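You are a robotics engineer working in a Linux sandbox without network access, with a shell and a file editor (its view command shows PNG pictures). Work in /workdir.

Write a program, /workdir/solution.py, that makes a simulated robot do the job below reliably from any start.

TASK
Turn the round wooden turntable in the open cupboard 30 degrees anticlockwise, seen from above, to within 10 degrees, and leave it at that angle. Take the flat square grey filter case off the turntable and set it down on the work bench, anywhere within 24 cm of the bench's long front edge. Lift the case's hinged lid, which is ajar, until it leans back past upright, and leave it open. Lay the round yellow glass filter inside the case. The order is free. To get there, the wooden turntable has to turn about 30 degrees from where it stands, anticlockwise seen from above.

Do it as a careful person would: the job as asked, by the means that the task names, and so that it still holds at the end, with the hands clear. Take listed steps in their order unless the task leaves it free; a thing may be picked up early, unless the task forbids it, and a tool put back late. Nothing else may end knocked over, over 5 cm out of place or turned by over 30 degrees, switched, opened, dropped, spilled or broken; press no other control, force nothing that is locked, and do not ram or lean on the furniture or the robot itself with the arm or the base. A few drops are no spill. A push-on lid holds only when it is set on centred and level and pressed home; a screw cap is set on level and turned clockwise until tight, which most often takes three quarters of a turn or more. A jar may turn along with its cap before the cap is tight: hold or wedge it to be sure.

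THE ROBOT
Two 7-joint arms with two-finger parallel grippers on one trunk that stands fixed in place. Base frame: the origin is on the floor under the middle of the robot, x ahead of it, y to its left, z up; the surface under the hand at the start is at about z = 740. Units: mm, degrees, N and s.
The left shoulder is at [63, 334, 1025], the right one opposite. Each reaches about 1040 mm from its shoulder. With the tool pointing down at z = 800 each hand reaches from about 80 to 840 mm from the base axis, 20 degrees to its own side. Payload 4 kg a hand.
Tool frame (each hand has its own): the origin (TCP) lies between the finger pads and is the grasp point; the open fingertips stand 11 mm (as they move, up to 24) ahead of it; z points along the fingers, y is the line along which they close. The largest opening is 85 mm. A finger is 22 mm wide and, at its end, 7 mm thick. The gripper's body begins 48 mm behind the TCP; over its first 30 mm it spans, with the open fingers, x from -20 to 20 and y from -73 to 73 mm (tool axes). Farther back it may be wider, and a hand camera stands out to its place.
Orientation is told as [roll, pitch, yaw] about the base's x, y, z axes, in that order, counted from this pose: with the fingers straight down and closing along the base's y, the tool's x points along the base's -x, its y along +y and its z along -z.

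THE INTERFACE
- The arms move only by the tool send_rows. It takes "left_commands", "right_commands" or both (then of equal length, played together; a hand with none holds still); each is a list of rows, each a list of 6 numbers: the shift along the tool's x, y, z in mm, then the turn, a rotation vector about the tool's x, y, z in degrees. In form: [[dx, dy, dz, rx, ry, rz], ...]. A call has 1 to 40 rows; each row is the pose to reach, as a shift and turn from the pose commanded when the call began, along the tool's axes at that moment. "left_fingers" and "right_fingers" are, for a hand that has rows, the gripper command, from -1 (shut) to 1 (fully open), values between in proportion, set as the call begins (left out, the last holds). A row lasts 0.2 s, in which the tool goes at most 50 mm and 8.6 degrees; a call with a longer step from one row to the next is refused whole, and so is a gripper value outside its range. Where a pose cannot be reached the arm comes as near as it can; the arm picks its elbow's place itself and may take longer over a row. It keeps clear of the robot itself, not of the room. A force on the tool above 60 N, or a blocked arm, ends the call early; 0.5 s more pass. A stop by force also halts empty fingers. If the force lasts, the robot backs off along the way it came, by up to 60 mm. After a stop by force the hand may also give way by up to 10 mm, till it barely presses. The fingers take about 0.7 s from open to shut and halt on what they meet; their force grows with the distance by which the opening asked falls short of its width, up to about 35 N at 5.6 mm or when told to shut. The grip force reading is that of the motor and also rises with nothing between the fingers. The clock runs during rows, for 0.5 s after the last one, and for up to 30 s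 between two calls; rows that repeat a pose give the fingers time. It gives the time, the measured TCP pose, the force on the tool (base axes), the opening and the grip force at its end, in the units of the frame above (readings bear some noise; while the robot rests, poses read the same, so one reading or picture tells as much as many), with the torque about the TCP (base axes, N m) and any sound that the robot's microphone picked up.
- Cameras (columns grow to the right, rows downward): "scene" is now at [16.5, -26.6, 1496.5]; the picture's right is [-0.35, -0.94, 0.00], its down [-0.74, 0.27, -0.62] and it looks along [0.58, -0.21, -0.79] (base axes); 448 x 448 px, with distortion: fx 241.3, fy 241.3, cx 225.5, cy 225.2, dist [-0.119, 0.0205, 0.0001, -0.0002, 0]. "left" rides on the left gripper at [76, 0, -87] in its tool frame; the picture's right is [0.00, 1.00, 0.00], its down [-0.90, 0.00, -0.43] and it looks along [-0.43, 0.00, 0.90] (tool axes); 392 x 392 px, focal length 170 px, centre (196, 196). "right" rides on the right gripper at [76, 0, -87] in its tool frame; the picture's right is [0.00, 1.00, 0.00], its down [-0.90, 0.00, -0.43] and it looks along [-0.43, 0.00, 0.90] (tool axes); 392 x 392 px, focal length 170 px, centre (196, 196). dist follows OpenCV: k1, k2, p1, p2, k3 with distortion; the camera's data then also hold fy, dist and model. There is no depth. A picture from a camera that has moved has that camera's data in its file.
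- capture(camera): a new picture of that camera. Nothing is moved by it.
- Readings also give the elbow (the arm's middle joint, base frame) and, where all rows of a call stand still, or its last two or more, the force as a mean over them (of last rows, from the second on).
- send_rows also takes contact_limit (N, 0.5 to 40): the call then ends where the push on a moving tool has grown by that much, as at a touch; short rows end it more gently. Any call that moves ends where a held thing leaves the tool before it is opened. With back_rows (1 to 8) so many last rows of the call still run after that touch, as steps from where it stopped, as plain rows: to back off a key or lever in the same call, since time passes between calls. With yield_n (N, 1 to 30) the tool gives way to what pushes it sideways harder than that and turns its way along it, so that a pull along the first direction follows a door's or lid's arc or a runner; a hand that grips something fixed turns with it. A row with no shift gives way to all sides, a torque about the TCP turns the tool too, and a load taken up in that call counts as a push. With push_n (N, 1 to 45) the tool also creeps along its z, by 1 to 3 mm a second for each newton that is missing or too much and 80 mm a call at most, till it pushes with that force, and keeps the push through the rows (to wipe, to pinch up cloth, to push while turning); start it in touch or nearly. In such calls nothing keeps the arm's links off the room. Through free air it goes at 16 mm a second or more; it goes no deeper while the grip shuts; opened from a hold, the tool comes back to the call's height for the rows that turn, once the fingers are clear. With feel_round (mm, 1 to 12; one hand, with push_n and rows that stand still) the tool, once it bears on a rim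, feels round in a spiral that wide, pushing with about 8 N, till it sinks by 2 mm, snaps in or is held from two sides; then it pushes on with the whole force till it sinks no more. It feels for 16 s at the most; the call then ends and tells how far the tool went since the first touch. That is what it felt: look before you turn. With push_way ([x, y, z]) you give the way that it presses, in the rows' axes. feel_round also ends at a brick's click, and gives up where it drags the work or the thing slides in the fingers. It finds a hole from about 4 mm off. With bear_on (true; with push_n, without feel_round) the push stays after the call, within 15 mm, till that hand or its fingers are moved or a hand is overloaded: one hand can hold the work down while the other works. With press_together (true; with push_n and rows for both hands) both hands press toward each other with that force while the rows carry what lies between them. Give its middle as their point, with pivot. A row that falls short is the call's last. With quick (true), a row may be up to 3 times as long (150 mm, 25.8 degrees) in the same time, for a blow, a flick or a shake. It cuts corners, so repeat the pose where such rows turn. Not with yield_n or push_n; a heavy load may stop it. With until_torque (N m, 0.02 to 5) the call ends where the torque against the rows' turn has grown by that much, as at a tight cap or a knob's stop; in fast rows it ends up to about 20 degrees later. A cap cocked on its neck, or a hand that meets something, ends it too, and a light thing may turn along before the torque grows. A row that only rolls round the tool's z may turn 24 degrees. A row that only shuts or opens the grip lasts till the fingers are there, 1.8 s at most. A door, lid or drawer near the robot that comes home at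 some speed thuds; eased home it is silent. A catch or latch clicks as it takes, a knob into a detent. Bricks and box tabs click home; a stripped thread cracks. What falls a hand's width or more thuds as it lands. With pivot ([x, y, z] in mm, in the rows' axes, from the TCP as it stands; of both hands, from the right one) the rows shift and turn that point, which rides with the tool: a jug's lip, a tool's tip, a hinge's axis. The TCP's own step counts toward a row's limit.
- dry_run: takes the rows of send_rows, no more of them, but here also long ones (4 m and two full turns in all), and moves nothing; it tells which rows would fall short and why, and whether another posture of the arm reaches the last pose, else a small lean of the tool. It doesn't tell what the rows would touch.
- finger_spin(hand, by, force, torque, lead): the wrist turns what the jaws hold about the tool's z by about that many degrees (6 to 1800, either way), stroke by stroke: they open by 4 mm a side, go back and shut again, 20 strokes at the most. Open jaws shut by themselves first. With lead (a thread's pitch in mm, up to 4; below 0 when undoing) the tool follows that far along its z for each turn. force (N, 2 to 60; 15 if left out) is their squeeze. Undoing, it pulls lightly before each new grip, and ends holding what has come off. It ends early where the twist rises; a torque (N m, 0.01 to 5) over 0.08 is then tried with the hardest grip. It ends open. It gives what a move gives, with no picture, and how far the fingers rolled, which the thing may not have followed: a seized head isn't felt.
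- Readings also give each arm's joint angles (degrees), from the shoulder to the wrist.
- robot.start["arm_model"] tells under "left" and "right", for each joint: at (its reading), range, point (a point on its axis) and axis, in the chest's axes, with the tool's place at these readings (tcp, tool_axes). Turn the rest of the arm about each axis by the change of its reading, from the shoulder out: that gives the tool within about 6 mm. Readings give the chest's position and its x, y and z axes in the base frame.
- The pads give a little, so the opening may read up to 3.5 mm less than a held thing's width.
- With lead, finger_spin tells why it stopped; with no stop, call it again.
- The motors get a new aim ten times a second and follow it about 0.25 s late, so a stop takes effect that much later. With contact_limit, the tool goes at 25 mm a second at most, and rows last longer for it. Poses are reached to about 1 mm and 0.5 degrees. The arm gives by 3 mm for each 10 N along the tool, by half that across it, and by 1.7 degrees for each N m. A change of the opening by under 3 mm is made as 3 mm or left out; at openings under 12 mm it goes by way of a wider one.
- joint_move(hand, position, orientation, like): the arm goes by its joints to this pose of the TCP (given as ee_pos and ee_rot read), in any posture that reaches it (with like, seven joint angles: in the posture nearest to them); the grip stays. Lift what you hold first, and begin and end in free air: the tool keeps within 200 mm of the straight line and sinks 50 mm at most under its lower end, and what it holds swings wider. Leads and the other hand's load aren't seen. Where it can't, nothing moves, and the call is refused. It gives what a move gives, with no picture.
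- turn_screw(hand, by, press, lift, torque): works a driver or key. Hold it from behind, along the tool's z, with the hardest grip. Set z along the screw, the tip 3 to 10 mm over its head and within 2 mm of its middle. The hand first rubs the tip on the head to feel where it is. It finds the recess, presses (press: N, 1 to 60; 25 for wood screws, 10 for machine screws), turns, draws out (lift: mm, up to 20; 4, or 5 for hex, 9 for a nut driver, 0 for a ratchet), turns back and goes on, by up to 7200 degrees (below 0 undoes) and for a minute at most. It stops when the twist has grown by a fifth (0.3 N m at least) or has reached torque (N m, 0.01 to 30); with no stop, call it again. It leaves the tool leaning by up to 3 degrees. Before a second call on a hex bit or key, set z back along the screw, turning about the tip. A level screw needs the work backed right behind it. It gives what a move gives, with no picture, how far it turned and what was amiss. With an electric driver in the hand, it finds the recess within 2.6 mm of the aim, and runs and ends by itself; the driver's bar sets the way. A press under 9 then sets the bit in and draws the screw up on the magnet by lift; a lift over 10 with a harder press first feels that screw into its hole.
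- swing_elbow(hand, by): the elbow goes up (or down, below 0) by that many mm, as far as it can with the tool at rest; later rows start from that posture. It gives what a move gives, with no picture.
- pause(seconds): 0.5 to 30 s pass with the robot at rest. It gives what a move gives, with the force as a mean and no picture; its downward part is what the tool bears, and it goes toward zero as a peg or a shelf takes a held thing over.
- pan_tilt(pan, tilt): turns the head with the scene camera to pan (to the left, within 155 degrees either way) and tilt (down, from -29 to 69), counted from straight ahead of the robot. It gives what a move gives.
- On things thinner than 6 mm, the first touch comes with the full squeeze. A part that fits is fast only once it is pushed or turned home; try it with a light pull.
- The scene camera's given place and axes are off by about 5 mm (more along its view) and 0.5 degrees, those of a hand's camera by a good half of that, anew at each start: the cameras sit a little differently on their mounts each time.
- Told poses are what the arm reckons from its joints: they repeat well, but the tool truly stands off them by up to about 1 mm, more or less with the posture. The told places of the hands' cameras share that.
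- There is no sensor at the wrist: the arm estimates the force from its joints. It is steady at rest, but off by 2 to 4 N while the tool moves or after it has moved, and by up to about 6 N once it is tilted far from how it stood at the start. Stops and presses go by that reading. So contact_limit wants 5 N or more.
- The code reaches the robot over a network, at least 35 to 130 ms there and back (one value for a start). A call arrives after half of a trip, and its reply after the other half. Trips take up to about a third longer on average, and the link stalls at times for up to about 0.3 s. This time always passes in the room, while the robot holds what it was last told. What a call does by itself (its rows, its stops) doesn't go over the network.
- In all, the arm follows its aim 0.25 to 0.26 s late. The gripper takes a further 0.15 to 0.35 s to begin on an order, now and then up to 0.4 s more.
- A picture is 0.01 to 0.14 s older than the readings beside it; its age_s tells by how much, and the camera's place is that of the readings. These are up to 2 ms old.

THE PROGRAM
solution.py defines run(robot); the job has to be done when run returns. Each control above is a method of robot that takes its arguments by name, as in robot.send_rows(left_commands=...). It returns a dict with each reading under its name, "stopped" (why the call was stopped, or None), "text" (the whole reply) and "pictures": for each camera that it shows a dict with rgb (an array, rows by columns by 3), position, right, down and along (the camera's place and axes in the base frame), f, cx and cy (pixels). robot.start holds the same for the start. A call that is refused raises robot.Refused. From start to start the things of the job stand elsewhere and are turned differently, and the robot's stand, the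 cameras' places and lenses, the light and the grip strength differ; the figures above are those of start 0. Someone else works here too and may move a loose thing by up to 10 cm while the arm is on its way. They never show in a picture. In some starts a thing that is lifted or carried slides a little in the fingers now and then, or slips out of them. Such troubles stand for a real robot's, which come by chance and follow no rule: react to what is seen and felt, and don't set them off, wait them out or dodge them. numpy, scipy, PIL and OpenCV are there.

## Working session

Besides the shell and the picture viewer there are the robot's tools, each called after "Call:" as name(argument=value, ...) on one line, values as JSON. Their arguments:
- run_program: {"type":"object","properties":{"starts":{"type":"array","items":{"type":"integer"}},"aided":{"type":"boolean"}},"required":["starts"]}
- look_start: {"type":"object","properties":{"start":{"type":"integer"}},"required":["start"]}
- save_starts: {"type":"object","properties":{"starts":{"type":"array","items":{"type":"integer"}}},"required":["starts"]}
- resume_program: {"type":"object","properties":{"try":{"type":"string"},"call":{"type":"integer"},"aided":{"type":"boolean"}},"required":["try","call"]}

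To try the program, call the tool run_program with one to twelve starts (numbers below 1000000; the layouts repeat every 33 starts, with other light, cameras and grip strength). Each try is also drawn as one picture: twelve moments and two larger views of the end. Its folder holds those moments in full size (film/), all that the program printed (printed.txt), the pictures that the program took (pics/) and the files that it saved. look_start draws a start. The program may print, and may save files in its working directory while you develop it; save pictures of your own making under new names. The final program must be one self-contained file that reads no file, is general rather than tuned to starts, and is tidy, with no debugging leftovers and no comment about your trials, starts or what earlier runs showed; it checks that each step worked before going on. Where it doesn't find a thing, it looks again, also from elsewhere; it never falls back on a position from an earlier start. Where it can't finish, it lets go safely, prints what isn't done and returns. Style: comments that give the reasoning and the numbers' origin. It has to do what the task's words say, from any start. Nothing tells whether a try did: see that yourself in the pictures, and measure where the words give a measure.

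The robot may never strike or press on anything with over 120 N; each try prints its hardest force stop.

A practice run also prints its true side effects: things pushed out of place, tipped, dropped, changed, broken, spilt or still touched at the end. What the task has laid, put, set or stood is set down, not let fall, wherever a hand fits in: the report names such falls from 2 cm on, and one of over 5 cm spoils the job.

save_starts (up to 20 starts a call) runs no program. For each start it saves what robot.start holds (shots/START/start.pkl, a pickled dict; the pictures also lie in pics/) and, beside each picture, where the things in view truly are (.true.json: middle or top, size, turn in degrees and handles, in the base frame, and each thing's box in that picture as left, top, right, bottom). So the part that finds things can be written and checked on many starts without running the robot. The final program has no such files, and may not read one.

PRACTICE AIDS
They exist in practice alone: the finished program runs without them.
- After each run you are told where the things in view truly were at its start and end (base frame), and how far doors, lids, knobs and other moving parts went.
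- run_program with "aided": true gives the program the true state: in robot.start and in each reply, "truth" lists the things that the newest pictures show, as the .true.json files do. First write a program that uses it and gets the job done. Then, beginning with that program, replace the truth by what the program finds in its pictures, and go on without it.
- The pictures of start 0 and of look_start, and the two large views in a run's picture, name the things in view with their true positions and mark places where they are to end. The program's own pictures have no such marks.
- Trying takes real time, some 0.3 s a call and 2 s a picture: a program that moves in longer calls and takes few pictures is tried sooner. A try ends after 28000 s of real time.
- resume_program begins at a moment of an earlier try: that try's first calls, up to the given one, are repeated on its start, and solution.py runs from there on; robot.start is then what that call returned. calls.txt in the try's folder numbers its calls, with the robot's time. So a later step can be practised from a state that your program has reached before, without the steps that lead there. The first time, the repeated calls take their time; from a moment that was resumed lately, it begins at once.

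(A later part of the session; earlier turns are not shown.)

Call:
run_program(starts=[10,11,12,15,20,23,31,32], aided=true)

```text
start 10: the program ran to its end; ended at 287 s after 126 calls; force stops 0; side effects: none; picture: runs/030_start10/film.png
truly, at the start (base frame, mm): wooden turntable middle [910.0, -140.0, 973.0], turned to -0.0 degrees (shut 0.0, open 360.0); grey filter case middle [834.0, -35.0, 990.0], turned -135.0 degrees; bench front strip top [315.0, 50.0, 740.0], turned -90.0 degrees; grey filter case lid middle [838.0, -38.0, 1020.0], turned to 24.6 degrees (shut 0.0, open 125.0); yellow filter middle [252.0, 169.0, 743.0], turned 141.0 degrees; grey filter case top [835.0, -35.0, 986.0], turned -135.0 degrees; cupboard wing latch middle [540.0, -495.0, 1172.0], turned to 90.0 degrees (shut 0.0, open 90.0); wide-angle lens front cap middle [482.0, 118.0, 841.0], turned -70.0 degrees; wide-angle lens focus ring middle [482.0, 118.0, 804.0], turned to 0.0 degrees (shut 0.0, open 120.0); wide-angle lens middle [482.0, 118.0, 792.0], turned -70.0 degrees; reportage lens front cap middle [572.0, 50.0, 829.0], turned -82.0 degrees; ultra-wide lens front cap middle [480.0, -20.0, 799.0], turned -115.0 degrees; right cupboard door middle [646.0, -405.0, 990.0], turned to 128.0 degrees (shut 0.0, open 128.0)
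truly, at the end (base frame, mm): wooden turntable middle [910.0, -140.0, 973.0], turned to 29.2 degrees (shut 0.0, open 360.0); grey filter case middle [340.0, -229.0, 747.0], turned -180.0 degrees; bench front strip top [315.0, 50.0, 740.0], turned -90.0 degrees; grey filter case lid middle [340.0, -302.0, 798.0], turned to 118.1 degrees (shut 0.0, open 125.0); yellow filter middle [341.0, -230.0, 747.0], turned 142.0 degrees; grey filter case top [340.0, -230.0, 743.0], turned -180.0 degrees; ultra-wide lens front cap middle [480.0, -20.0, 799.0], turned -115.0 degrees; right cupboard door middle [646.0, -405.0, 990.0], turned to 128.0 degrees (shut 0.0, open 128.0); ultra-wide lens focus ring middle [480.0, -20.0, 787.0], turned to 0.0 degrees (shut 0.0, open 120.0); ultra-wide lens middle [480.0, -20.0, 771.0], turned -115.0 degrees; ultra-wide lens aperture ring middle [480.0, -20.0, 760.0], turned to 0.0 degrees (shut 0.0, open 51.0); reportage lens front cap middle [572.0, 50.0, 829.0], turned -82.0 degrees; camera battery middle [506.0, -541.0, 750.0], turned -70.0 degrees; wide-angle lens front cap middle [482.0, 118.0, 841.0], turned -70.0 degrees; reportage lens focus ring middle [572.0, 50.0, 799.0], turned to 0.0 degrees (shut 0.0, open 120.0)
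truly, parts that move: wooden turntable turns from 0 (shut) to 360 (open) degrees: -0 at the start, -0 to 29.2 on the way, 29.2 at the end; grey filter case lid turns from 0 (shut) to 125 (open) degrees: 24.6 at the start, 21.3 to 118.1 on the way, 118.1 at the end; cupboard wing latch turns from 0 (shut) to 90 (open) degrees: 90 at the start, 90 to 90 on the way, 90 at the end; wide-angle lens focus ring turns from 0 (shut) to 120 (open) degrees: 0 at the start, 0 to 0 on the way, 0 at the end; right cupboard door turns from 0 (shut) to 128 (open) degrees: 128 at the start, 128 to 128 on the way, 128 at the end; telephoto lens aperture ring turns from 0 (shut) to 51 (open) degrees: 0 at the start, 0 to 0 on the way, 0 at the end; telephoto lens focus ring turns from 0 (shut) to 120 (open) degrees: 0 at the start, 0 to 0 on the way, 0 at the end; ultra-wide lens focus ring turns from 0 (shut) to 120 (open) degrees: 0 at the start, 0 to 0 on the way, 0 at the end
INJECT row 9 [ 609.8 -131.6  994.9]
setting the case on the bench: injected loss
Done: turntable at 29 degrees, lid at 121 degrees.

start 11: the program ran to its end; ended at 292 s after 120 calls; force stops 0; side effects: filter case tipped; filter case was dropped, not set down; grey filter case was let fall 20 cm into its place; picture: runs/030_start11/film.png
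truly, at the start (base frame, mm): wooden turntable middle [910.0, -240.0, 973.0], turned to -0.0 degrees (shut 0.0, open 360.0); grey filter case middle [834.0, -135.0, 990.0], turned -135.0 degrees; bench front strip top [315.0, -50.0, 740.0], turned -90.0 degrees; grey filter case lid middle [838.0, -138.0, 1020.0], turned to 24.6 degrees (shut 0.0, open 125.0); yellow filter middle [282.0, 70.0, 743.0], turned 23.0 degrees; grey filter case top [835.0, -135.0, 986.0], turned -135.0 degrees; wide-angle lens front cap middle [482.0, 18.0, 841.0], turned -70.0 degrees; wide-angle lens focus ring middle [482.0, 18.0, 804.0], turned to 0.0 degrees (shut 0.0, open 120.0); wide-angle lens middle [482.0, 18.0, 792.0], turned -70.0 degrees; cupboard wing latch middle [540.0, -595.0, 1172.0], turned to 90.0 degrees (shut 0.0, open 90.0); reportage lens front cap middle [572.0, -50.0, 829.0], turned -82.0 degrees
truly, at the end (base frame, mm): wooden turntable middle [910.0, -240.0, 973.0], turned to 29.4 degrees (shut 0.0, open 360.0); grey filter case middle [680.0, -127.0, 754.0], turned 48.0 degrees; bench front strip top [315.0, -50.0, 740.0], turned -90.0 degrees; grey filter case lid middle [680.0, -127.0, 742.0], turned to 2.6 degrees (shut 0.0, open 125.0); yellow filter middle [282.0, 70.0, 743.0], turned 23.0 degrees; grey filter case top [681.0, -128.0, 758.0], turned 48.0 degrees; ultra-wide lens front cap middle [480.0, -120.0, 799.0], turned -115.0 degrees; ultra-wide lens focus ring middle [480.0, -120.0, 787.0], turned to 0.0 degrees (shut 0.0, open 120.0); ultra-wide lens middle [480.0, -120.0, 771.0], turned -115.0 degrees; ultra-wide lens aperture ring middle [480.0, -120.0, 760.0], turned to 0.0 degrees (shut 0.0, open 51.0); wide-angle lens front cap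 middle [482.0, 18.0, 841.0], turned -70.0 degrees; reportage lens front cap middle [572.0, -50.0, 829.0], turned -82.0 degrees; wide-angle lens focus ring middle [482.0, 18.0, 804.0], turned to 0.0 degrees (shut 0.0, open 120.0); wide-angle lens middle [482.0, 18.0, 792.0], turned -70.0 degrees; reportage lens focus ring middle [572.0, -50.0, 799.0], turned to 0.0 degrees (shut 0.0, open 120.0); reportage lens middle [572.0, -50.0, 786.0], turned -82.0 degrees
truly, parts that move: wooden turntable turns from 0 (shut) to 360 (open) degrees: -0 at the start, -0 to 29.4 on the way, 29.4 at the end; grey filter case lid turns from 0 (shut) to 125 (open) degrees: 24.6 at the start, 2.6 to 24.6 on the way, 2.6 at the end; wide-angle lens focus ring turns from 0 (shut) to 120 (open) degrees: 0 at the start, 0 to 0 on the way, 0 at the end; cupboard wing latch turns from 0 (shut) to 90 (open) degrees: 90 at the start, 90 to 90 on the way, 90 at the end; right cupboard door turns from 0 (shut) to 128 (open) degrees: 128 at the start, 128 to 128 on the way, 128 at the end; ultra-wide lens focus ring turns from 0 (shut) to 120 (open) degrees: 0 at the start, 0 to 0 on the way, 0 at the end; reportage lens focus ring turns from 0 (shut) to 120 (open) degrees: 0 at the start, 0 to 0 on the way, 0 at the end; left cupboard door turns from 0 (shut) to 125 (open) degrees: 0 at the start, 0 to 0 on the way, 0 at the end
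INJECT row 7 [ 612.6 -220.1 1024.5]
setting the case on the bench: injected loss
setting the case on the bench: the case lies upside down
setting the case on the bench: the case lies upside down
setting the case on the bench: the case lies upside down
setting the case on the bench: the case lies upside down
Not done: setting the case on the bench, opening the lid, laying the filter in the case

start 12: the program ran to its end; ended at 388 s after 156 calls; force stops 0; side effects: filter case was dropped, not set down; picture: runs/030_start12/film.png
truly, at the start (base frame, mm): wooden turntable middle [960.0, -240.0, 973.0], turned to -0.0 degrees (shut 0.0, open 360.0); grey filter case middle [884.0, -134.0, 990.0], turned -135.0 degrees; bench front strip top [365.0, -50.0, 740.0], turned -90.0 degrees; grey filter case lid middle [888.0, -138.0, 1020.0], turned to 24.6 degrees (shut 0.0, open 125.0); yellow filter middle [374.0, 47.0, 743.0], turned 21.0 degrees; grey filter case top [885.0, -135.0, 986.0], turned -135.0 degrees; wide-angle lens front cap middle [532.0, 18.0, 841.0], turned -70.0 degrees; wide-angle lens focus ring middle [532.0, 18.0, 804.0], turned to 0.0 degrees (shut 0.0, open 120.0); wide-angle lens middle [532.0, 18.0, 792.0], turned -70.0 degrees
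truly, at the end (base frame, mm): wooden turntable middle [960.0, -240.0, 973.0], turned to 29.4 degrees (shut 0.0, open 360.0); grey filter case middle [388.0, -263.0, 747.0], turned 1.0 degrees; bench front strip top [365.0, -50.0, 740.0], turned -90.0 degrees; grey filter case lid middle [387.0, -189.0, 797.0], turned to 118.4 degrees (shut 0.0, open 125.0); yellow filter middle [390.0, -262.0, 747.0], turned 20.0 degrees; grey filter case top [388.0, -262.0, 743.0], turned 1.0 degrees; ultra-wide lens front cap middle [530.0, -120.0, 799.0], turned -115.0 degrees; ultra-wide lens focus ring middle [530.0, -120.0, 787.0], turned to 0.0 degrees (shut 0.0, open 120.0); ultra-wide lens middle [530.0, -120.0, 771.0], turned -115.0 degrees; ultra-wide lens aperture ring middle [530.0, -120.0, 760.0], turned to 0.0 degrees (shut 0.0, open 51.0); wide-angle lens front cap middle [532.0, 18.0, 841.0], turned -70.0 degrees; reportage lens front cap middle [622.0, -50.0, 829.0], turned -82.0 degrees; wide-angle lens focus ring middle [532.0, 18.0, 804.0], turned to 0.0 degrees (shut 0.0, open 120.0); wide-angle lens middle [532.0, 18.0, 792.0], turned -70.0 degrees; reportage lens focus ring middle [622.0, -50.0, 799.0], turned to 0.0 degrees (shut 0.0, open 120.0); reportage lens middle [622.0, -50.0, 786.0], turned -82.0 degrees
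truly, parts that move: wooden turntable turns from 0 (shut) to 360 (open) degrees: -0 at the start, -0 to 29.4 on the way, 29.4 at the end; grey filter case lid turns from 0 (shut) to 125 (open) degrees: 24.6 at the start, 2.6 to 118.6 on the way, 118.4 at the end; wide-angle lens focus ring turns from 0 (shut) to 120 (open) degrees: 0 at the start, 0 to 0 on the way, 0 at the end; cupboard wing latch turns from 0 (shut) to 90 (open) degrees: 90 at the start, 90 to 90 on the way, 90 at the end; right cupboard door turns from 0 (shut) to 128 (open) degrees: 128 at the start, 128 to 128 on the way, 128 at the end; ultra-wide lens focus ring turns from 0 (shut) to 120 (open) degrees: 0 at the start, 0 to 0 on the way, 0 at the end; ultra-wide lens aperture ring turns from 0 (shut) to 51 (open) degrees: 0 at the start, 0 to 0 on the way, 0 at the end; reportage lens focus ring turns from 0 (shut) to 120 (open) degrees: 0 at the start, 0 to 0 on the way, 0 at the end
INJECT row 5 [ 701.7 -219.1 1023.9]
setting the case on the bench: injected loss
Done: turntable at 30 degrees, lid at 117 degrees.

start 15: the program ran to its end; ended at 548 s after 167 calls; force stops 0; side effects: none; picture: runs/030_start15/film.png
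truly, at the start (base frame, mm): wooden turntable middle [910.0, -190.0, 973.0], turned to -0.0 degrees (shut 0.0, open 360.0); grey filter case middle [854.0, -118.0, 990.0], turned -72.0 degrees; bench front strip top [315.0, 0.0, 740.0], turned -90.0 degrees; grey filter case lid middle [859.0, -117.0, 1020.0], turned to 24.6 degrees (shut 0.0, open 125.0); yellow filter middle [321.0, 82.0, 743.0], turned -117.0 degrees; grey filter case top [855.0, -118.0, 986.0], turned -72.0 degrees; wide-angle lens front cap middle [482.0, 68.0, 841.0], turned -70.0 degrees; cupboard wing latch middle [540.0, -545.0, 1172.0], turned to 90.0 degrees (shut 0.0, open 90.0); wide-angle lens focus ring middle [482.0, 68.0, 804.0], turned to 0.0 degrees (shut 0.0, open 120.0); wide-angle lens middle [482.0, 68.0, 792.0], turned -70.0 degrees
truly, at the end (base frame, mm): wooden turntable middle [910.0, -189.0, 973.0], turned to 31.1 degrees (shut 0.0, open 360.0); grey filter case middle [340.0, -231.0, 747.0], turned 0.0 degrees; bench front strip top [315.0, 0.0, 740.0], turned -90.0 degrees; grey filter case lid middle [340.0, -157.0, 797.0], turned to 118.5 degrees (shut 0.0, open 125.0); yellow filter middle [342.0, -228.0, 747.0], turned -117.0 degrees; grey filter case top [340.0, -230.0, 743.0], turned 0.0 degrees; ultra-wide lens front cap middle [480.0, -70.0, 799.0], turned -115.0 degrees; ultra-wide lens focus ring middle [480.0, -70.0, 787.0], turned to 0.0 degrees (shut 0.0, open 120.0); ultra-wide lens middle [480.0, -70.0, 771.0], turned -115.0 degrees; right cupboard door middle [646.0, -455.0, 990.0], turned to 128.0 degrees (shut 0.0, open 128.0); cupboard wing latch middle [540.0, -545.0, 1172.0], turned to 90.0 degrees (shut 0.0, open 90.0); wide-angle lens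 front cap middle [482.0, 68.0, 841.0], turned -70.0 degrees; reportage lens front cap middle [572.0, 0.0, 829.0], turned -82.0 degrees; wide-angle lens focus ring middle [482.0, 68.0, 804.0], turned to 0.0 degrees (shut 0.0, open 120.0); reportage lens focus ring middle [572.0, 0.0, 799.0], turned to 0.0 degrees (shut 0.0, open 120.0); wide-angle lens middle [482.0, 68.0, 792.0], turned -70.0 degrees
truly, parts that move: wooden turntable turns from 0 (shut) to 360 (open) degrees: -0 at the start, -0 to 31.1 on the way, 31.1 at the end; grey filter case lid turns from 0 (shut) to 125 (open) degrees: 24.6 at the start, 2.6 to 118.5 on the way, 118.5 at the end; cupboard wing latch turns from 0 (shut) to 90 (open) degrees: 90 at the start, 90 to 90 on the way, 90 at the end; wide-angle lens focus ring turns from 0 (shut) to 120 (open) degrees: 0 at the start, 0 to 0 on the way, 0 at the end; right cupboard door turns from 0 (shut) to 128 (open) degrees: 128 at the start, 128 to 128 on the way, 128 at the end; telephoto lens aperture ring turns from 0 (shut) to 51 (open) degrees: 0 at the start, 0 to 0 on the way, 0 at the end; telephoto lens focus ring turns from 0 (shut) to 120 (open) degrees: 0 at the start, 0 to 0 on the way, 0 at the end; ultra-wide lens focus ring turns from 0 (shut) to 120 (open) degrees: 0 at the start, 0 to 0 on the way, 0 at the end
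INJECT row 6 [ 679.8 -238.1 1024.4]
setting the case on the bench: injected loss
Done: turntable at 30 degrees, lid at 117 degrees.

start 20: the program ran to its end; ended at 137 s after 54 calls; force stops 0; side effects: filter case was dropped, not set down; picture: runs/030_start20/film.png
truly, at the start (base frame, mm): wooden turntable middle [910.0, -190.0, 973.0], turned to -0.0 degrees (shut 0.0, open 360.0); grey filter case middle [834.0, -85.0, 990.0], turned -135.0 degrees; bench front strip top [315.0, 0.0, 740.0], turned -90.0 degrees; grey filter case lid middle [838.0, -88.0, 1020.0], turned to 24.6 degrees (shut 0.0, open 125.0); yellow filter middle [373.0, 120.0, 743.0], turned 79.0 degrees; grey filter case top [835.0, -85.0, 986.0], turned -135.0 degrees; wide-angle lens front cap middle [482.0, 68.0, 841.0], turned -70.0 degrees; wide-angle lens focus ring middle [482.0, 68.0, 804.0], turned to 0.0 degrees (shut 0.0, open 120.0); cupboard wing latch middle [540.0, -545.0, 1172.0], turned to 90.0 degrees (shut 0.0, open 90.0); wide-angle lens middle [482.0, 68.0, 792.0], turned -70.0 degrees; ultra-wide lens front cap middle [480.0, -70.0, 799.0], turned -115.0 degrees
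truly, at the end (base frame, mm): wooden turntable middle [910.0, -190.0, 973.0], turned to 29.4 degrees (shut 0.0, open 360.0); grey filter case middle [691.0, -259.0, 747.0], turned 96.0 degrees; bench front strip top [315.0, 0.0, 740.0], turned -90.0 degrees; grey filter case lid middle [688.0, -259.0, 770.0], turned to 16.5 degrees (shut 0.0, open 125.0); yellow filter middle [373.0, 120.0, 743.0], turned 79.0 degrees; grey filter case top [690.0, -259.0, 743.0], turned 96.0 degrees; ultra-wide lens front cap middle [480.0, -70.0, 799.0], turned -115.0 degrees; ultra-wide lens focus ring middle [480.0, -70.0, 787.0], turned to 0.0 degrees (shut 0.0, open 120.0); ultra-wide lens middle [480.0, -70.0, 771.0], turned -115.0 degrees; ultra-wide lens aperture ring middle [480.0, -70.0, 760.0], turned to 0.0 degrees (shut 0.0, open 51.0); right cupboard door middle [646.0, -455.0, 990.0], turned to 128.0 degrees (shut 0.0, open 128.0); wide-angle lens front cap middle [482.0, 68.0, 841.0], turned -70.0 degrees; reportage lens front cap middle [572.0, 0.0, 829.0], turned -82.0 degrees; wide-angle lens focus ring middle [482.0, 68.0, 804.0], turned to 0.0 degrees (shut 0.0, open 120.0); reportage lens focus ring middle [572.0, 0.0, 799.0], turned to 0.0 degrees (shut 0.0, open 120.0); wide-angle lens middle [482.0, 68.0, 792.0], turned -70.0 degrees
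truly, parts that move: wooden turntable turns from 0 (shut) to 360 (open) degrees: -0 at the start, -0 to 29.4 on the way, 29.4 at the end; grey filter case lid turns from 0 (shut) to 125 (open) degrees: 24.6 at the start, 16.5 to 24.6 on the way, 16.5 at the end; wide-angle lens focus ring turns from 0 (shut) to 120 (open) degrees: 0 at the start, 0 to 0 on the way, 0 at the end; cupboard wing latch turns from 0 (shut) to 90 (open) degrees: 90 at the start, 90 to 90 on the way, 90 at the end; right cupboard door turns from 0 (shut) to 128 (open) degrees: 128 at the start, 128 to 128 on the way, 128 at the end; telephoto lens aperture ring turns from 0 (shut) to 51 (open) degrees: 0 at the start, 0 to 0 on the way, 0 at the end; ultra-wide lens focus ring turns from 0 (shut) to 120 (open) degrees: 0 at the start, 0 to 0 on the way, 0 at the end; telephoto lens focus ring turns from 0 (shut) to 120 (open) degrees: 0 at the start, 0 to 0 on the way, 0 at the end
INJECT row 5 [ 651.3 -169.4 1023.8]
setting the case on the bench: injected loss
setting the case on the bench: the case's lid is down
setting the case on the bench: the case's lid is down
setting the case on the bench: the case's lid is down
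setting the case on the bench: the case's lid is down
Not done: setting the case on the bench, opening the lid, laying the filter in the case

start 23: the program ran to its end; ended at 415 s after 166 calls; force stops 0; side effects: lens was pushed out of place; filter yellow was dropped, not set down; picture: runs/030_start23/film.png
truly, at the start (base frame, mm): wooden turntable middle [910.0, -190.0, 973.0], turned to -0.0 degrees (shut 0.0, open 360.0); grey filter case middle [848.0, -123.0, 990.0], turned -4.0 degrees; bench front strip top [315.0, 0.0, 740.0], turned -90.0 degrees; grey filter case lid middle [848.0, -118.0, 1020.0], turned to 24.6 degrees (shut 0.0, open 125.0); yellow filter middle [221.0, 22.0, 743.0], turned 169.0 degrees; grey filter case top [848.0, -122.0, 986.0], turned -4.0 degrees; wide-angle lens front cap middle [482.0, 68.0, 841.0], turned -70.0 degrees; wide-angle lens focus ring middle [482.0, 68.0, 804.0], turned to 0.0 degrees (shut 0.0, open 120.0); wide-angle lens middle [482.0, 68.0, 792.0], turned -70.0 degrees; reportage lens front cap middle [572.0, 0.0, 829.0], turned -82.0 degrees
truly, at the end (base frame, mm): wooden turntable middle [910.0, -190.0, 973.0], turned to 30.0 degrees (shut 0.0, open 360.0); grey filter case middle [337.0, -231.0, 747.0], turned 1.0 degrees; bench front strip top [315.0, 0.0, 740.0], turned -90.0 degrees; grey filter case lid middle [335.0, -158.0, 797.0], turned to 118.3 degrees (shut 0.0, open 125.0); yellow filter middle [296.0, -294.0, 752.0], turned -171.0 degrees; grey filter case top [337.0, -230.0, 743.0], turned 1.0 degrees; ultra-wide lens front cap middle [480.0, -70.0, 799.0], turned -115.0 degrees; ultra-wide lens focus ring middle [480.0, -70.0, 787.0], turned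 to 0.0 degrees (shut 0.0, open 120.0); ultra-wide lens middle [480.0, -70.0, 771.0], turned -115.0 degrees; reportage lens front cap middle [545.0, -10.0, 829.0], turned -116.0 degrees; right cupboard door middle [646.0, -455.0, 990.0], turned to 128.0 degrees (shut 0.0, open 128.0); reportage lens focus ring middle [545.0, -10.0, 799.0], turned to 0.1 degrees (shut 0.0, open 120.0); wide-angle lens front cap middle [482.0, 68.0, 841.0], turned -70.0 degrees; cupboard wing latch middle [540.0, -545.0, 1172.0], turned to 90.0 degrees (shut 0.0, open 90.0); reportage lens middle [545.0, -10.0, 786.0], turned -116.0 degrees; wide-angle lens focus ring middle [482.0, 68.0, 804.0], turned to 0.0 degrees (shut 0.0, open 120.0)
truly, parts that move: wooden turntable turns from 0 (shut) to 360 (open) degrees: -0 at the start, -0.1 to 30 on the way, 30 at the end; grey filter case lid turns from 0 (shut) to 125 (open) degrees: 24.6 at the start, 2.8 to 118.3 on the way, 118.3 at the end; wide-angle lens focus ring turns from 0 (shut) to 120 (open) degrees: 0 at the start, 0 to 0 on the way, 0 at the end; right cupboard door turns from 0 (shut) to 128 (open) degrees: 128 at the start, 128 to 128 on the way, 128 at the end; cupboard wing latch turns from 0 (shut) to 90 (open) degrees: 90 at the start, 90 to 90 on the way, 90 at the end; portrait lens focus ring turns from 0 (shut) to 120 (open) degrees: 0 at the start, 0 to 0 on the way, 0 at the end; ultra-wide lens focus ring turns from 0 (shut) to 120 (open) degrees: 0 at the start, 0 to 0 on the way, 0 at the end; telephoto lens aperture ring turns from 0 (shut) to 51 (open) degrees: 0 at the start, 0 to 0 on the way, 0 at the end
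setting the case on the bench: stopped in row 8 (right hand): the held thing left the tool; the commanded pose is now the measured one
setting the case on the bench: there is no free way for the arm
laying the filter in the case: stopped in row 16 (right hand): the held thing left the tool; the commanded pose is now the measured one
laying the filter in the case: there is no free way for the arm
laying the filter in the case: there is no free way for the arm
laying the filter in the case: there is no free way for the arm
laying the filter in the case: there is no free way for the arm
Not done: laying the filter in the case

start 31: the program ran to its end; ended at 203 s after 56 calls; force stops 0; side effects: filter case was dropped, not set down; grey filter case was let fall 15 cm into its place; picture: runs/030_start31/film.png
truly, at the start (base frame, mm): wooden turntable middle [960.0, -190.0, 973.0], turned to -0.0 degrees (shut 0.0, open 360.0); grey filter case middle [896.0, -121.0, 990.0], turned -85.0 degrees; bench front strip top [365.0, 0.0, 740.0], turned -90.0 degrees; grey filter case lid middle [901.0, -121.0, 1020.0], turned to 24.6 degrees (shut 0.0, open 125.0); yellow filter middle [405.0, 62.0, 743.0], turned -3.0 degrees; grey filter case top [897.0, -121.0, 986.0], turned -85.0 degrees; wide-angle lens front cap middle [532.0, 68.0, 841.0], turned -70.0 degrees; wide-angle lens focus ring middle [532.0, 68.0, 804.0], turned to 0.0 degrees (shut 0.0, open 120.0)
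truly, at the end (base frame, mm): wooden turntable middle [960.0, -189.0, 973.0], turned to 30.3 degrees (shut 0.0, open 360.0); grey filter case middle [732.0, -107.0, 747.0], turned -40.0 degrees; bench front strip top [365.0, 0.0, 740.0], turned -90.0 degrees; grey filter case lid middle [757.0, -76.0, 803.0], turned to 77.7 degrees (shut 0.0, open 125.0); yellow filter middle [405.0, 62.0, 743.0], turned -3.0 degrees; grey filter case top [732.0, -106.0, 743.0], turned -40.0 degrees; ultra-wide lens front cap middle [530.0, -70.0, 799.0], turned -115.0 degrees; ultra-wide lens focus ring middle [530.0, -70.0, 787.0], turned to 0.0 degrees (shut 0.0, open 120.0); ultra-wide lens middle [530.0, -70.0, 771.0], turned -115.0 degrees; ultra-wide lens aperture ring middle [530.0, -70.0, 760.0], turned to 0.0 degrees (shut 0.0, open 51.0); right cupboard door middle [696.0, -455.0, 990.0], turned to 128.0 degrees (shut 0.0, open 128.0); wide-angle lens front cap middle [532.0, 68.0, 841.0], turned -70.0 degrees; reportage lens front cap middle [622.0, 0.0, 829.0], turned -82.0 degrees; wide-angle lens focus ring middle [532.0, 68.0, 804.0], turned to 0.0 degrees (shut 0.0, open 120.0); reportage lens focus ring middle [622.0, 0.0, 799.0], turned to 0.0 degrees (shut 0.0, open 120.0); wide-angle lens middle [532.0, 68.0, 792.0], turned -70.0 degrees
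truly, parts that move: wooden turntable turns from 0 (shut) to 360 (open) degrees: -0 at the start, -0 to 30.3 on the way, 30.3 at the end; grey filter case lid turns from 0 (shut) to 125 (open) degrees: 24.6 at the start, 24.5 to 79.3 on the way, 77.7 at the end; wide-angle lens focus ring turns from 0 (shut) to 120 (open) degrees: 0 at the start, 0 to 0 on the way, 0 at the end; right cupboard door turns from 0 (shut) to 128 (open) degrees: 128 at the start, 128 to 128 on the way, 128 at the end; cupboard wing latch turns from 0 (shut) to 90 (open) degrees: 90 at the start, 90 to 90 on the way, 90 at the end; ultra-wide lens focus ring turns from 0 (shut) to 120 (open) degrees: 0 at the start, 0 to 0 on the way, 0 at the end; left cupboard door turns from 0 (shut) to 125 (open) degrees: 0 at the start, 0 to 0 on the way, 0 at the end; macro lens aperture ring turns from 0 (shut) to 60 (open) degrees: 0 at the start, 0 to 0 on the way, 0 at the end
INJECT row 5 [ 725.2 -141.5 1023.5]
setting the case on the bench: injected loss
setting the case on the bench: the case lies upside down
setting the case on the bench: the case lies upside down
setting the case on the bench: the case lies upside down
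setting the case on the bench: the case lies upside down
Not done: setting the case on the bench, opening the lid, laying the filter in the case

start 32: the program ran to its end; ended at 575 s after 185 calls; force stops 0; side effects: none; picture: runs/030_start32/film.png
truly, at the start (base frame, mm): wooden turntable middle [910.0, -190.0, 973.0], turned to -0.0 degrees (shut 0.0, open 360.0); grey filter case middle [844.0, -119.0, 990.0], turned -56.0 degrees; bench front strip top [315.0, 0.0, 740.0], turned -90.0 degrees; grey filter case lid middle [848.0, -116.0, 1020.0], turned to 24.6 degrees (shut 0.0, open 125.0); yellow filter middle [360.0, 64.0, 743.0], turned 110.0 degrees; grey filter case top [845.0, -118.0, 986.0], turned -56.0 degrees; wide-angle lens front cap middle [482.0, 68.0, 841.0], turned -70.0 degrees; cupboard wing latch middle [540.0, -545.0, 1172.0], turned to 90.0 degrees (shut 0.0, open 90.0)
truly, at the end (base frame, mm): wooden turntable middle [910.0, -190.0, 973.0], turned to 28.9 degrees (shut 0.0, open 360.0); grey filter case middle [336.0, -233.0, 747.0], turned 1.0 degrees; bench front strip top [315.0, 0.0, 740.0], turned -90.0 degrees; grey filter case lid middle [335.0, -160.0, 798.0], turned to 118.1 degrees (shut 0.0, open 125.0); yellow filter middle [336.0, -234.0, 747.0], turned 20.0 degrees; grey filter case top [336.0, -232.0, 743.0], turned 1.0 degrees; ultra-wide lens front cap middle [480.0, -70.0, 799.0], turned -115.0 degrees; ultra-wide lens focus ring middle [480.0, -70.0, 787.0], turned to 0.0 degrees (shut 0.0, open 120.0); ultra-wide lens middle [480.0, -70.0, 771.0], turned -115.0 degrees; right cupboard door middle [646.0, -455.0, 990.0], turned to 128.0 degrees (shut 0.0, open 128.0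); cupboard wing latch middle [540.0, -545.0, 1172.0], turned to 90.0 degrees (shut 0.0, open 90.0); wide-angle lens front cap middle [482.0, 68.0, 841.0], turned -70.0 degrees; reportage lens front cap middle [572.0, 0.0, 829.0], turned -82.0 degrees; wide-angle lens focus ring middle [482.0, 68.0, 804.0], turned to 0.0 degrees (shut 0.0, open 120.0); reportage lens focus ring middle [572.0, 0.0, 799.0], turned to 0.0 degrees (shut 0.0, open 120.0); wide-angle lens middle [482.0, 68.0, 792.0], turned -70.0 degrees
truly, parts that move: wooden turntable turns from 0 (shut) to 360 (open) degrees: -0 at the start, -0 to 28.9 on the way, 28.9 at the end; grey filter case lid turns from 0 (shut) to 125 (open) degrees: 24.6 at the start, 2.6 to 118.1 on the way, 118.1 at the end; cupboard wing latch turns from 0 (shut) to 90 (open) degrees: 90 at the start, 90 to 90 on the way, 90 at the end; right cupboard door turns from 0 (shut) to 128 (open) degrees: 128 at the start, 128 to 128 on the way, 128 at the end; telephoto lens aperture ring turns from 0 (shut) to 51 (open) degrees: 0 at the start, 0 to 0 on the way, 0 at the end; telephoto lens focus ring turns from 0 (shut) to 120 (open) degrees: 0 at the start, 0 to 0 on the way, 0 at the end; portrait lens focus ring turns from 0 (shut) to 120 (open) degrees: 0 at the start, 0 to 0 on the way, 0 at the end; macro lens aperture ring turns from 0 (shut) to 60 (open) degrees: 0 at the start, 0 to 0 on the way, 0 at the end
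INJECT row 9 [ 605.1 -184.  1023.1]
setting the case on the bench: injected loss
Done: turntable at 29 degrees, lid at 118 degrees.
```

```bash
cd /workdir && cat dev/u9.py dev/lg.sh; grep -v '^  \[\] JM\|plan ' runs/030_start12/log.txt | cut -c1-200 | awk '/INJECT/{p=1} p' | grep 'PIC\|lower\|search\|plan_c' | head -32
```

```text
import sys; sys.path.insert(0,'dev')
from common import *
run=sys.argv[1]; idx=list(map(int,sys.argv[2].split(',')))
R=list(records(run)); ims=[]
for i in idx:
    im=Image.fromarray(np.asarray(R[i]['pic']['rgb'],np.uint8)); ImageDraw.Draw(im).text((3,3),f"{i} {R[i]['tag']}",fill=(0,255,255)); ims.append(im)
sheet(ims,min(len(ims),4))
#!/bin/bash
# lg.sh run pattern before after
grep -m${5:-1} -B${3:-5} -A${4:-5} -- "$2" /workdir/runs/$1/log.txt | sed 's/ q\[[^]]*\] *$//; s/stopped in row \([0-9]*\) (right hand): the force on the tool changed.*tool got/TOUCH\1/; s/view_from\///; s/\/hand_view//; s/\.0\([],]\)/\1/g; s/  */ /g; s/ None / /' | cut -c1-190
PIC 7 fetch_case/find_case/view_from/hand_view [[960.0, -240.0, 973.0], 29.4] [[683.0, -362.0, 754.0], 130.0, 177] [2.8] [[374.0, 47.0, 743.0], 0]
  [22] search_case Case([ 860.4 -208.6  740. ] f-179.9 l15.1) 0.47 
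  [43] search_case Case([ 684.4 -359.9  760.2] f-140.3 l2.6) 0.75 
PIC 8 straighten_case/confirm_case/hand_view [[960.0, -240.0, 973.0], 29.4] [[683.0, -362.0, 754.0], 130.0, 177] [2.8] [[374.0, 47.0, 743.0], 0]
  [46] lower -2.27 
PIC 9 fetch_case/find_case/view_from/hand_view [[960.0, -240.0, 973.0], 29.4] [[390.0, -260.0, 747.0], 0.0, 0] [27.8] [[374.0, 47.0, 743.0], 0]
  [52] search_case Case([ 389.  -258.7  740. ] f-89.3 l27.7) 0.80 
  [53] plan_carrying Case([ 389.  -258.7  740. ] f-89.3 l27.7) Plan([ 435.9 -371.5  795.3] z[-0.   0.9 -0.5] q[-60.  67. -34.  95. -18.  64. 138.] sp18) 
PIC 10 take_case/confirm_case/hand_view [[960.0, -240.0, 973.0], 29.4] [[390.0, -260.0, 747.0], 0.0, 0] [27.8] [[374.0, 47.0, 743.0], 0]
PIC 11 take_case/confirm_case/hand_view [[960.0, -240.0, 973.0], 29.4] [[390.0, -260.0, 747.0], 0.0, 0] [27.8] [[374.0, 47.0, 743.0], 0]
PIC 12 take_case/confirm_case/hand_view [[960.0, -240.0, 973.0], 29.4] [[390.0, -260.0, 747.0], 0.0, 0] [27.8] [[374.0, 47.0, 743.0], 0]
  [55] lower -0.07 
PIC 13 fetch_case/find_case/view_from/hand_view [[960.0, -240.0, 973.0], 29.4] [[388.0, -261.0, 747.0], 1.0, 0] [27.8] [[374.0, 47.0, 743.0], 0]
  [61] search_case Case([ 387.  -260.1  740. ] f-89.2 l27.9) 0.80 
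PIC 14 look_at_table/view_from/hand_view [[960.0, -240.0, 973.0], 29.4] [[388.0, -261.0, 747.0], 1.0, 0] [27.8] [[374.0, 47.0, 743.0], 0]
PIC 15 fetch_case/find_case/view_from/hand_view [[960.0, -240.0, 973.0], 29.4] [[388.0, -261.0, 747.0], 1.0, 0] [27.8] [[374.0, 47.0, 743.0], 0]
  [67] search_case Case([ 387.2 -260.2  740. ] f-89.3 l27.7) 0.80 
PIC 16 open_lid/confirm_case/hand_view [[960.0, -240.0, 973.0], 29.4] [[388.0, -261.0, 747.0], 1.0, 0] [27.8] [[374.0, 47.0, 743.0], 0]
PIC 17 open_lid/find_case/view_from/hand_view [[960.0, -240.0, 973.0], 29.4] [[388.0, -263.0, 747.0], 1.0, 0] [118.4] [[374.0, 47.0, 743.0], 0]
  [75] search_case Case([ 389.2 -261.6  740. ] f-89.1 l117.6) 0.78 
PIC 18 fetch_case/find_case/view_from/hand_view [[960.0, -240.0, 973.0], 29.4] [[388.0, -263.0, 747.0], 1.0, 0] [118.4] [[374.0, 47.0, 743.0], 0]
  [80] search_case Case([ 389.2 -261.5  740. ] f-89.2 l117.6) 0.77 
PIC 19 attempt/lay_filter/filter_inside/hand_view [[960.0, -240.0, 973.0], 29.4] [[388.0, -263.0, 747.0], 1.0, 0] [118.4] [[374.0, 47.0, 743.0], 0]
PIC 20 find_filter/<genexpr>/views/head_views [[960.0, -240.0, 973.0], 29.4] [[388.0, -263.0, 747.0], 1.0, 0] [118.4] [[374.0, 47.0, 743.0], 0]
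PIC 21 attempt/lay_filter/take_filter/hand_view [[960.0, -240.0, 973.0], 29.4] [[388.0, -263.0, 747.0], 1.0, 0] [118.4] [[374.0, 47.0, 743.0], 0]
PIC 22 attempt/lay_filter/take_filter/hand_view [[960.0, -240.0, 973.0], 29.4] [[388.0, -263.0, 747.0], 1.0, 0] [118.4] [[374.0, 47.0, 743.0], 0]
PIC 23 attempt/lay_filter/take_filter/hand_view [[960.0, -240.0, 973.0], 29.4] [[388.0, -263.0, 747.0], 1.0, 0] [118.4] [[374.0, 47.0, 743.0], 0]
PIC 24 attempt/lay_filter/place_filter/hand_view [[960.0, -240.0, 973.0], 29.4] [[388.0, -263.0, 747.0], 1.0, 0] [118.4] [[339.0, -315.0, 914.0], 0]
  [86] search_case Case([ 389.5 -262.3  740. ] f-88.7 l119.2) 0.80 
  [86] lower 0.92 
PIC 25 lay_filter/find_case/view_from/hand_view [[960.0, -240.0, 973.0], 29.4] [[388.0, -263.0, 747.0], 1.0, 0] [118.4] [[390.0, -262.0, 747.0], 0]
  [92] search_case Case([ 389.4 -261.7  740. ] f-89.3 l117.2) 0.79 
```

```bash
cd /workdir && grep -v '^  \[\] JM\|plan ' runs/030_start23/log.txt | sed 's/(right hand).* t\([0-9]\)/ t\1/' | cut -c1-200 | awk '/stopped in row 8/{p=1} p' | head -64
```

```text
  [37] feel stopped in row 8  t101.9 [ 670.  -220.  1024.3] gap 0.0 F[-1.1, 3.0, 0.0] q[-38.  33. -52. 116.   5. -15.  26.] 
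  [37] feel None t103.1 [ 669.9 -220.4 1023.9] gap 14.1 F[-1.1, 2.3, 0.2] q[-38.  33. -52. 116.   5. -14.  26.] 
  [37] feel None t104.6 [ 610.4 -248.5 1030.6] gap 14.1 F[0.5, 1.7, 0.5] q[-53.  30. -63. 125.  10. -16.  23.] 
setting the case on the bench: stopped in row 8 (right hand): the held thing left the tool; the commanded pose is now the measured one
  [37] feel None t106.5 [ 610.8 -248.4 1030.5] gap 85.1 F[0.4, 1.8, 0.7] q[-53.  30. -63. 125.  10. -16.  23.] 
  [37] travel None t111.9 [ 609.1 -238.5  829.8] gap 85.1 F[-2.3, 2.7, 0.6] q[ 10.  42.  25. 114.  85. -46. -46.] 
PIC 7 fetch_case/find_case/view_from/hand_view [[910.0, -190.0, 973.0], 30.0] [[656.0, -22.0, 747.0], -2.0, 0] [2.8] [[221.0, 22.0, 743.0], 0]
  [43] search_case Case([655.9 -23.6 740. ] f-92.7 l37.0) 0.50 
  [63] search_case Case([657.3 -23.6 740. ] f-92.4 l3.4) 0.80 
  [65] feel None t141.4 [ 609.2 -238.5  830. ] gap 38.0 F[-2.2, 2.6, 0.4] q[ 10.  42.  25. 114.  85. -46. -46.] 
setting the case on the bench: there is no free way for the arm
  [66] feel None t168.9 [655.2 -68.5 844.9] gap 85.1 F[0.2, -0.3, -0.1] q[  9.  63. -42.  51.  38.  77.  46.] 
  [66] travel None t171.7 [ 652.9 -127.6  829.4] gap 85.1 F[-2.5, 2.2, 0.2] q[-21.  64. -45.  74.  -0.  48.  86.] 
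PIC 8 fetch_case/find_case/view_from/hand_view [[910.0, -190.0, 973.0], 30.0] [[656.0, -22.0, 747.0], -2.0, 0] [2.8] [[221.0, 22.0, 743.0], 0]
  [71] search_case Case([656.9 -22.6 740. ] f-92.3 l2.7) 0.82 
  [73] feel None t179.4 [ 652.9 -127.5  829.4] gap 38.4 F[-2.6, 2.1, 0.3] q[-21.  64. -45.  74.  -0.  48.  86.] 
  [73] travel None t184.8 [655.2 -67.8 843.4] gap 38.4 F[-1.3, 0.4, 1.7] q[ 12.  61. -33.  51.  30.  75.  50.] 
PIC 9 straighten_case/confirm_case/hand_view [[910.0, -190.0, 973.0], 30.0] [[656.0, -22.0, 747.0], -2.0, 0] [2.8] [[221.0, 22.0, 743.0], 0]
  [73] confirm_case Case([656.6 -24.6 740. ] f-92.3 l1.9) 
  [73] feel None t186.1 [653.4 -92.3 816.8] gap 38.4 F[-0.7, 0.0, 0.4] q[  8.  61. -33.  57.  30.  69.  50.] 
  [73] feel None t188.4 [653.8 -91.6 772.2] gap 38.4 F[-0.2, -0.1, 0.7] q[  9.  64. -32.  58.  31.  65.  49.] 
  [73] feel None t189.8 [654.6 -83.1 771.5] gap 38.4 F[-0.8, -0.9, 0.5] q[ 10.  65. -32.  57.  31.  66.  49.] 
  [73] feel None t191.2 [654.5 -82.9 771.4] gap 23.6 F[-1.0, -0.9, 0.5] q[ 10.  65. -32.  57.  31.  66.  49.] 
  [73] feel None t199.7 [ 338.7 -267.3  819.7] gap 23.6 F[0.3, -1.1, 1.6] q[ 22.  33. -19. 125.  42.  51.  16.] 
  [73] feel None t200.9 [ 338.7 -267.3  819.6] gap 38.4 F[0.1, -0.8, 1.3] q[ 22.  33. -19. 125.  42.  50.  16.] 
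  [73] feel None t202.4 [ 337.7 -233.5  885.8] gap 38.4 F[-1.0, -1.4, 0.1] q[ 23.  26. -24. 118.  32.  63.  23.] 
  [73] feel None t204.0 [ 337.7 -233.4  886.1] gap 84.7 F[-0.8, -1.5, 0.2] q[ 23.  26. -24. 117.  32.  63.  23.] 
  [73] travel None t212.2 [ 435.4 -265.2  829.3] gap 84.7 F[-2.8, 0.7, 1.1] q[-21.  60. -40.  80.  13.  85. 142.] 
PIC 10 fetch_case/find_case/view_from/hand_view [[910.0, -190.0, 973.0], 30.0] [[338.0, -227.0, 747.0], 0.0, 0] [29.5] [[221.0, 22.0, 743.0], 0]
  [78] search_case Case([ 336.8 -226.7  740. ] f-89.7 l29.2) 0.79 
  [79] plan_carrying Case([ 336.8 -226.7  740. ] f-89.7 l29.2) Plan([ 382.9 -339.9  795.3] z[-0.   0.9 -0.5] q[-65.  66. -37. 108. -15.  54. 139.] sp18) 
  [79] feel None t219.8 [ 435.4 -265.2  829.4] gap 14.4 F[-2.8, 0.8, 1.0] q[-21.  60. -40.  80.  13.  85. 142.] 
  [80] travel None t231.4 [ 382.8 -339.6  795.5] gap 14.4 F[-3.2, 1.9, 1.4] q[-66.  66. -38. 108. -14.  54. 138.] 
  [80] feel None t232.1 [ 382.8 -339.9  787.8] gap 14.4 F[-3.6, 1.6, 0.0] q[-66.  68. -38. 108. -14.  54. 138.] 
PIC 11 take_case/confirm_case/hand_view [[910.0, -190.0, 973.0], 30.0] [[338.0, -227.0, 747.0], 0.0, 0] [29.5] [[221.0, 22.0, 743.0], 0]
  [80] confirm_case Case([ 338.6 -226.4  740. ] f-90.0 l29.9) 
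  [80] feel None t234.8 [ 384.3 -300.9  787.4] gap 14.4 F[-3.0, 1.5, 1.0] q[-64.  68. -40. 112. -16.  47. 138.] 
PIC 12 take_case/confirm_case/hand_view [[910.0, -190.0, 973.0], 30.0] [[338.0, -227.0, 747.0], 0.0, 0] [29.5] [[221.0, 22.0, 743.0], 0]
  [81] confirm_case Case([ 338.4 -225.5  740. ] f-89.5 l29.4) 
  [81] feel None t237.8 [ 384.7 -260.   766.3] gap 14.4 F[-2.3, 1.5, 1.5] q[-60.  72. -41. 116. -17.  38. 138.] 
PIC 13 take_case/confirm_case/hand_view [[910.0, -190.0, 973.0], 30.0] [[338.0, -227.0, 747.0], 0.0, 0] [29.5] [[221.0, 22.0, 743.0], 0]
  [81] confirm_case Case([ 338.3 -225.6  740. ] f-90.3 l29.4) 
  [81] feel None t239.6 [ 384.6 -259.9  766.3] gap 2.7 F[-2.3, 1.5, 1.5] q[-60.  72. -41. 116. -17.  38. 138.] 
  [81] feel None t240.8 [ 384.4 -259.7  781. ] gap 2.7 F[-3.4, 1.8, 0.1] q[-60.  70. -41. 116. -19.  39. 138.] 
  [81] feel None t242.3 [ 382.5 -261.2  791.3] gap 2.7 F[-2.9, 1.7, 0.7] q[-61.  68. -42. 117. -18.  40. 138.] 
  [81] feel stopped in row 8  t244.6 [ 383.1 -261.4  766.6] gap 2.7 F[-2.2, 1.1, 1.3] q[-60.  72. -40. 115. -17.  39. 139.] 
  [81] lower 0.63 
  [81] feel None t246.1 [ 383.1 -261.4  766.6] gap 14.1 F[-2.2, 1.2, 0.9] q[-60.  72. -40. 115. -17.  39. 139.] 
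  [81] feel None t247.6 [ 383.2 -327.1  787.2] gap 14.1 F[-2.2, 2.7, 0.6] q[-65.  68. -39. 109. -14.  52. 138.] 
  [82] feel None t249.6 [ 383.4 -326.8  788.1] gap 85.1 F[-2.7, 1.9, 0.7] q[-65.  68. -39. 109. -14.  52. 138.] 
  [82] travel None t255.6 [ 434.7 -262.1  829.1] gap 85.1 F[-3.1, -0.1, 1.1] q[-19.  59. -37.  80.  11.  85. 143.] 
PIC 14 fetch_case/find_case/view_from/hand_view [[910.0, -190.0, 973.0], 30.0] [[337.0, -229.0, 747.0], 1.0, 0] [29.4] [[221.0, 22.0, 743.0], 0]
  [87] search_case Case([ 335.7 -228.9  740. ] f-89.1 l29.2) 0.77 
  [88] travel None t271.4 [ 658.3 -173.3 1073.2] gap 85.1 F[0.8, 0.8, 0.3] q[-12.  25. -51. 111. -74. -42.  69.] 
PIC 15 look_at_table/view_from/hand_view [[910.0, -190.0, 973.0], 30.0] [[337.0, -229.0, 747.0], 1.0, 0] [29.4] [[221.0, 22.0, 743.0], 0]
  [88] fit_turntable [ 908.5 -192.4  983. ] 1.54 
  [88] grain_direction 47.50 44.96 
  [88] look_at_table False turned 30.0
  [89] travel None t281.7 [ 433.6 -263.   829.1] gap 85.1 F[-1.2, -0.7, 1.5] q[-20.  59. -38.  80.  12.  85. 143.] 
PIC 16 fetch_case/find_case/view_from/hand_view [[910.0, -190.0, 973.0], 30.0] [[337.0, -229.0, 747.0], 1.0, 0] [29.4] [[221.0, 22.0, 743.0], 0]
  [94] search_case Case([ 336.7 -229.1  740. ] f-89.0 l29.6) 0.78 
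  [94] feel None t289.0 [ 433.7 -263.2  829.3] gap 23.6 F[-1.5, 0.4, 0.1] q[-20.  59. -38.  80.  12.  85. 143.] 
  [95] travel None t298.0 [ 370.  -327.4  838.6] gap 23.6 F[-3.4, 1.1, 0.7] q[-83. 100. -92. 112.  43.  70. 161.] 
PIC 17 open_lid/confirm_case/hand_view [[910.0, -190.0, 973.0], 30.0] [[337.0, -229.0, 747.0], 1.0, 0] [29.4] [[221.0, 22.0, 743.0], 0]
```

```bash
cd /workdir && F() { grep -v '^  \[\] JM\|plan ' runs/$1/log.txt | sed 's/(right hand).* t\([0-9]\)/ t\1/; s/ q\[[^]]*\]//; s/\.0\([],]\)/\1/g; s/  */ /g; s/ None / /' | cut -c1-170; }; F 030_start12 | awk '/INJECT/{p=1} p' | head -48; ls runs/030_start12; grep -c . runs/030_start12/calls.txt; grep -il "thud" runs/030_start*/*.txt
```

```text
INJECT row 5 [ 701.7 -219.1 1023.9]
 [16] feel injected loss t83.2 [ 662.3 -225.1 1009.4] gap 0.0 F[-2.9, 0, 0.1] 
 [16] feel t84.3 [ 662.3 -225.1 1009.4] gap 14.0 F[-2.9, 0.1, 0.3] 
 [16] feel t85.9 [ 599. -207.8 1031. ] gap 14.0 F[-0.8, -0.1, -0.8] 
setting the case on the bench: injected loss
 [16] feel t87.7 [ 599.2 -207.9 1030.6] gap 84.8 F[-0.8, -0.1, -0.8] 
 [16] travel t90.7 [ 609.9 -225.2 828.8] gap 84.8 F[-0.6, -0.4, -0.4] 
PIC 7 fetch_case/find_case/view_from/hand_view [[960, -240, 973], 29.4] [[683, -362, 754], 130, 177] [2.8] [[374, 47, 743], 0]
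 [22] search_case Case([ 860.4 -208.6 740. ] f-179.9 l15.1) 0.47 
 [43] search_case Case([ 684.4 -359.9 760.2] f-140.3 l2.6) 0.75 
 [45] feel t121.5 [ 609.7 -224.8 829.1] gap 38.3 F[-0.7, -0.5, -0.5] 
 [46] travel t130.8 [ 719. -331.3 835.1] gap 38.3 F[-0.3, 0, -0.1] 
PIC 8 straighten_case/confirm_case/hand_view [[960, -240, 973], 29.4] [[683, -362, 754], 130, 177] [2.8] [[374, 47, 743], 0]
 [46] confirm_case Case([ 683.8 -360.7 760.2] f-140.2 l2.6) 
 [46] feel t132.7 [ 631.8 -403.6 810.6] gap 38.3 F[0, 0.3, -1.5] 
 [46] feel t135.2 [ 631.3 -404. 765. ] gap 38.3 F[-0.2, -0.6, -0.3] 
 [46] feel t136.6 [ 639.4 -398.1 765.2] gap 38.9 F[-1.4, -1.1, -0.3] 
 [46] feel stopped in row 2 t138.0 [ 640. -397.5 763. ] gap 38.9 F[-1.4, -1.2, 0.4] 
 [46] lower -2.27 
 [46] feel t139.2 [ 640.2 -397. 764.4] gap 23.9 F[-1.3, 0.1, 2.3] 
 [46] feel t153.9 [ 389.9 -215.9 848.1] gap 23.9 F[-4.2, 2.4, -4.7] 
 [46] feel t155.4 [ 390. -216. 848.2] gap 38.0 F[-3.5, 2.5, -3.9] 
 [46] feel t157.0 [ 389.6 -290.9 851.5] gap 38.0 F[-5.8, 2.8, -3.4] 
 [47] travel t174.4 [ 389.7 -151.2 899.6] gap 38.0 F[-3.4, 0.8, 0.5] 
 [47] feel t175.2 [ 389.8 -151.2 899.5] gap 38.0 F[-3.4, 0.8, 0.3] 
 [47] feel t177.7 [ 390.3 -183.8 867.4] gap 38.0 F[-2.7, -0.3, 1.8] 
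 [47] feel t179.1 [ 390.2 -183.7 858.4] gap 38.0 F[-2.6, -0.6, 0.7] 
 [47] feel t180.4 [ 390.4 -183.6 858.5] gap 23.9 F[-2.3, -0.1, 1.9] 
 [47] feel t189.0 [ 390.5 -310.8 822.7] gap 23.9 F[-0.8, -1.4, -2.3] 
 [47] feel t190.2 [ 390.5 -310.8 822.7] gap 38.0 F[-0.8, -1.5, -2.3] 
 [47] feel t191.7 [ 390.2 -333.2 894.4] gap 38.0 F[-1.4, -0.4, -1.8] 
 [47] feel t193.5 [ 390.3 -333. 894. ] gap 85.1 F[-1.3, -0.6, -1.6] 
 [47] travel t198.0 [ 487.3 -295.2 828.9] gap 85.1 F[-1.6, 1.6, -0.1] 
PIC 9 fetch_case/find_case/view_from/hand_view [[960, -240, 973], 29.4] [[390, -260, 747], 0, 0] [27.8] [[374, 47, 743], 0]
 [52] search_case Case([ 389. -258.7 740. ] f-89.3 l27.7) 0.80 
 [53] plan_carrying Case([ 389. -258.7 740. ] f-89.3 l27.7) Plan([ 435.9 -371.5 795.3] z[-0. 0.9 -0.5] sp18) 
 [53] feel t205.7 [ 487.2 -295.6 828.9] gap 13.7 F[-1.7, 1.6, 0.4] 
 [54] travel t218.3 [ 435.6 -371.8 794.9] gap 13.7 F[-2.2, 1.1, -2.6] 
 [54] feel t219.1 [ 435.9 -371.7 788.1] gap 13.7 F[-2.7, 1, -2.7] 
PIC 10 take_case/confirm_case/hand_view [[960, -240, 973], 29.4] [[390, -260, 747], 0, 0] [27.8] [[374, 47, 743], 0]
 [54] confirm_case Case([ 391.3 -257.9 740. ] f-89.7 l28.1) 
 [54] feel t221.9 [ 436.9 -330.8 787.7] gap 13.7 F[-2.5, 1.7, -1.6] 
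PIC 11 take_case/confirm_case/hand_view [[960, -240, 973], 29.4] [[390, -260, 747], 0, 0] [27.8] [[374, 47, 743], 0]
 [55] confirm_case Case([ 390.5 -257.7 740. ] f-89.2 l28.0) 
 [55] feel t224.7 [ 436.9 -292.2 765.9] gap 13.7 F[-2.5, 0.6, -2.5] 
PIC 12 take_case/confirm_case/hand_view [[960, -240, 973], 29.4] [[390, -260, 747], 0, 0] [27.8] [[374, 47, 743], 0]
 [55] confirm_case Case([ 390.1 -257.9 740. ] f-89.6 l28.0) 
 [55] feel t226.5 [ 436.8 -292.2 766. ] gap 2.9 F[-2.3, 0.4, -2.4] 
calls.txt
data.pkl
film
film.png
log.txt
pics
printed.txt
solution.py
156
```

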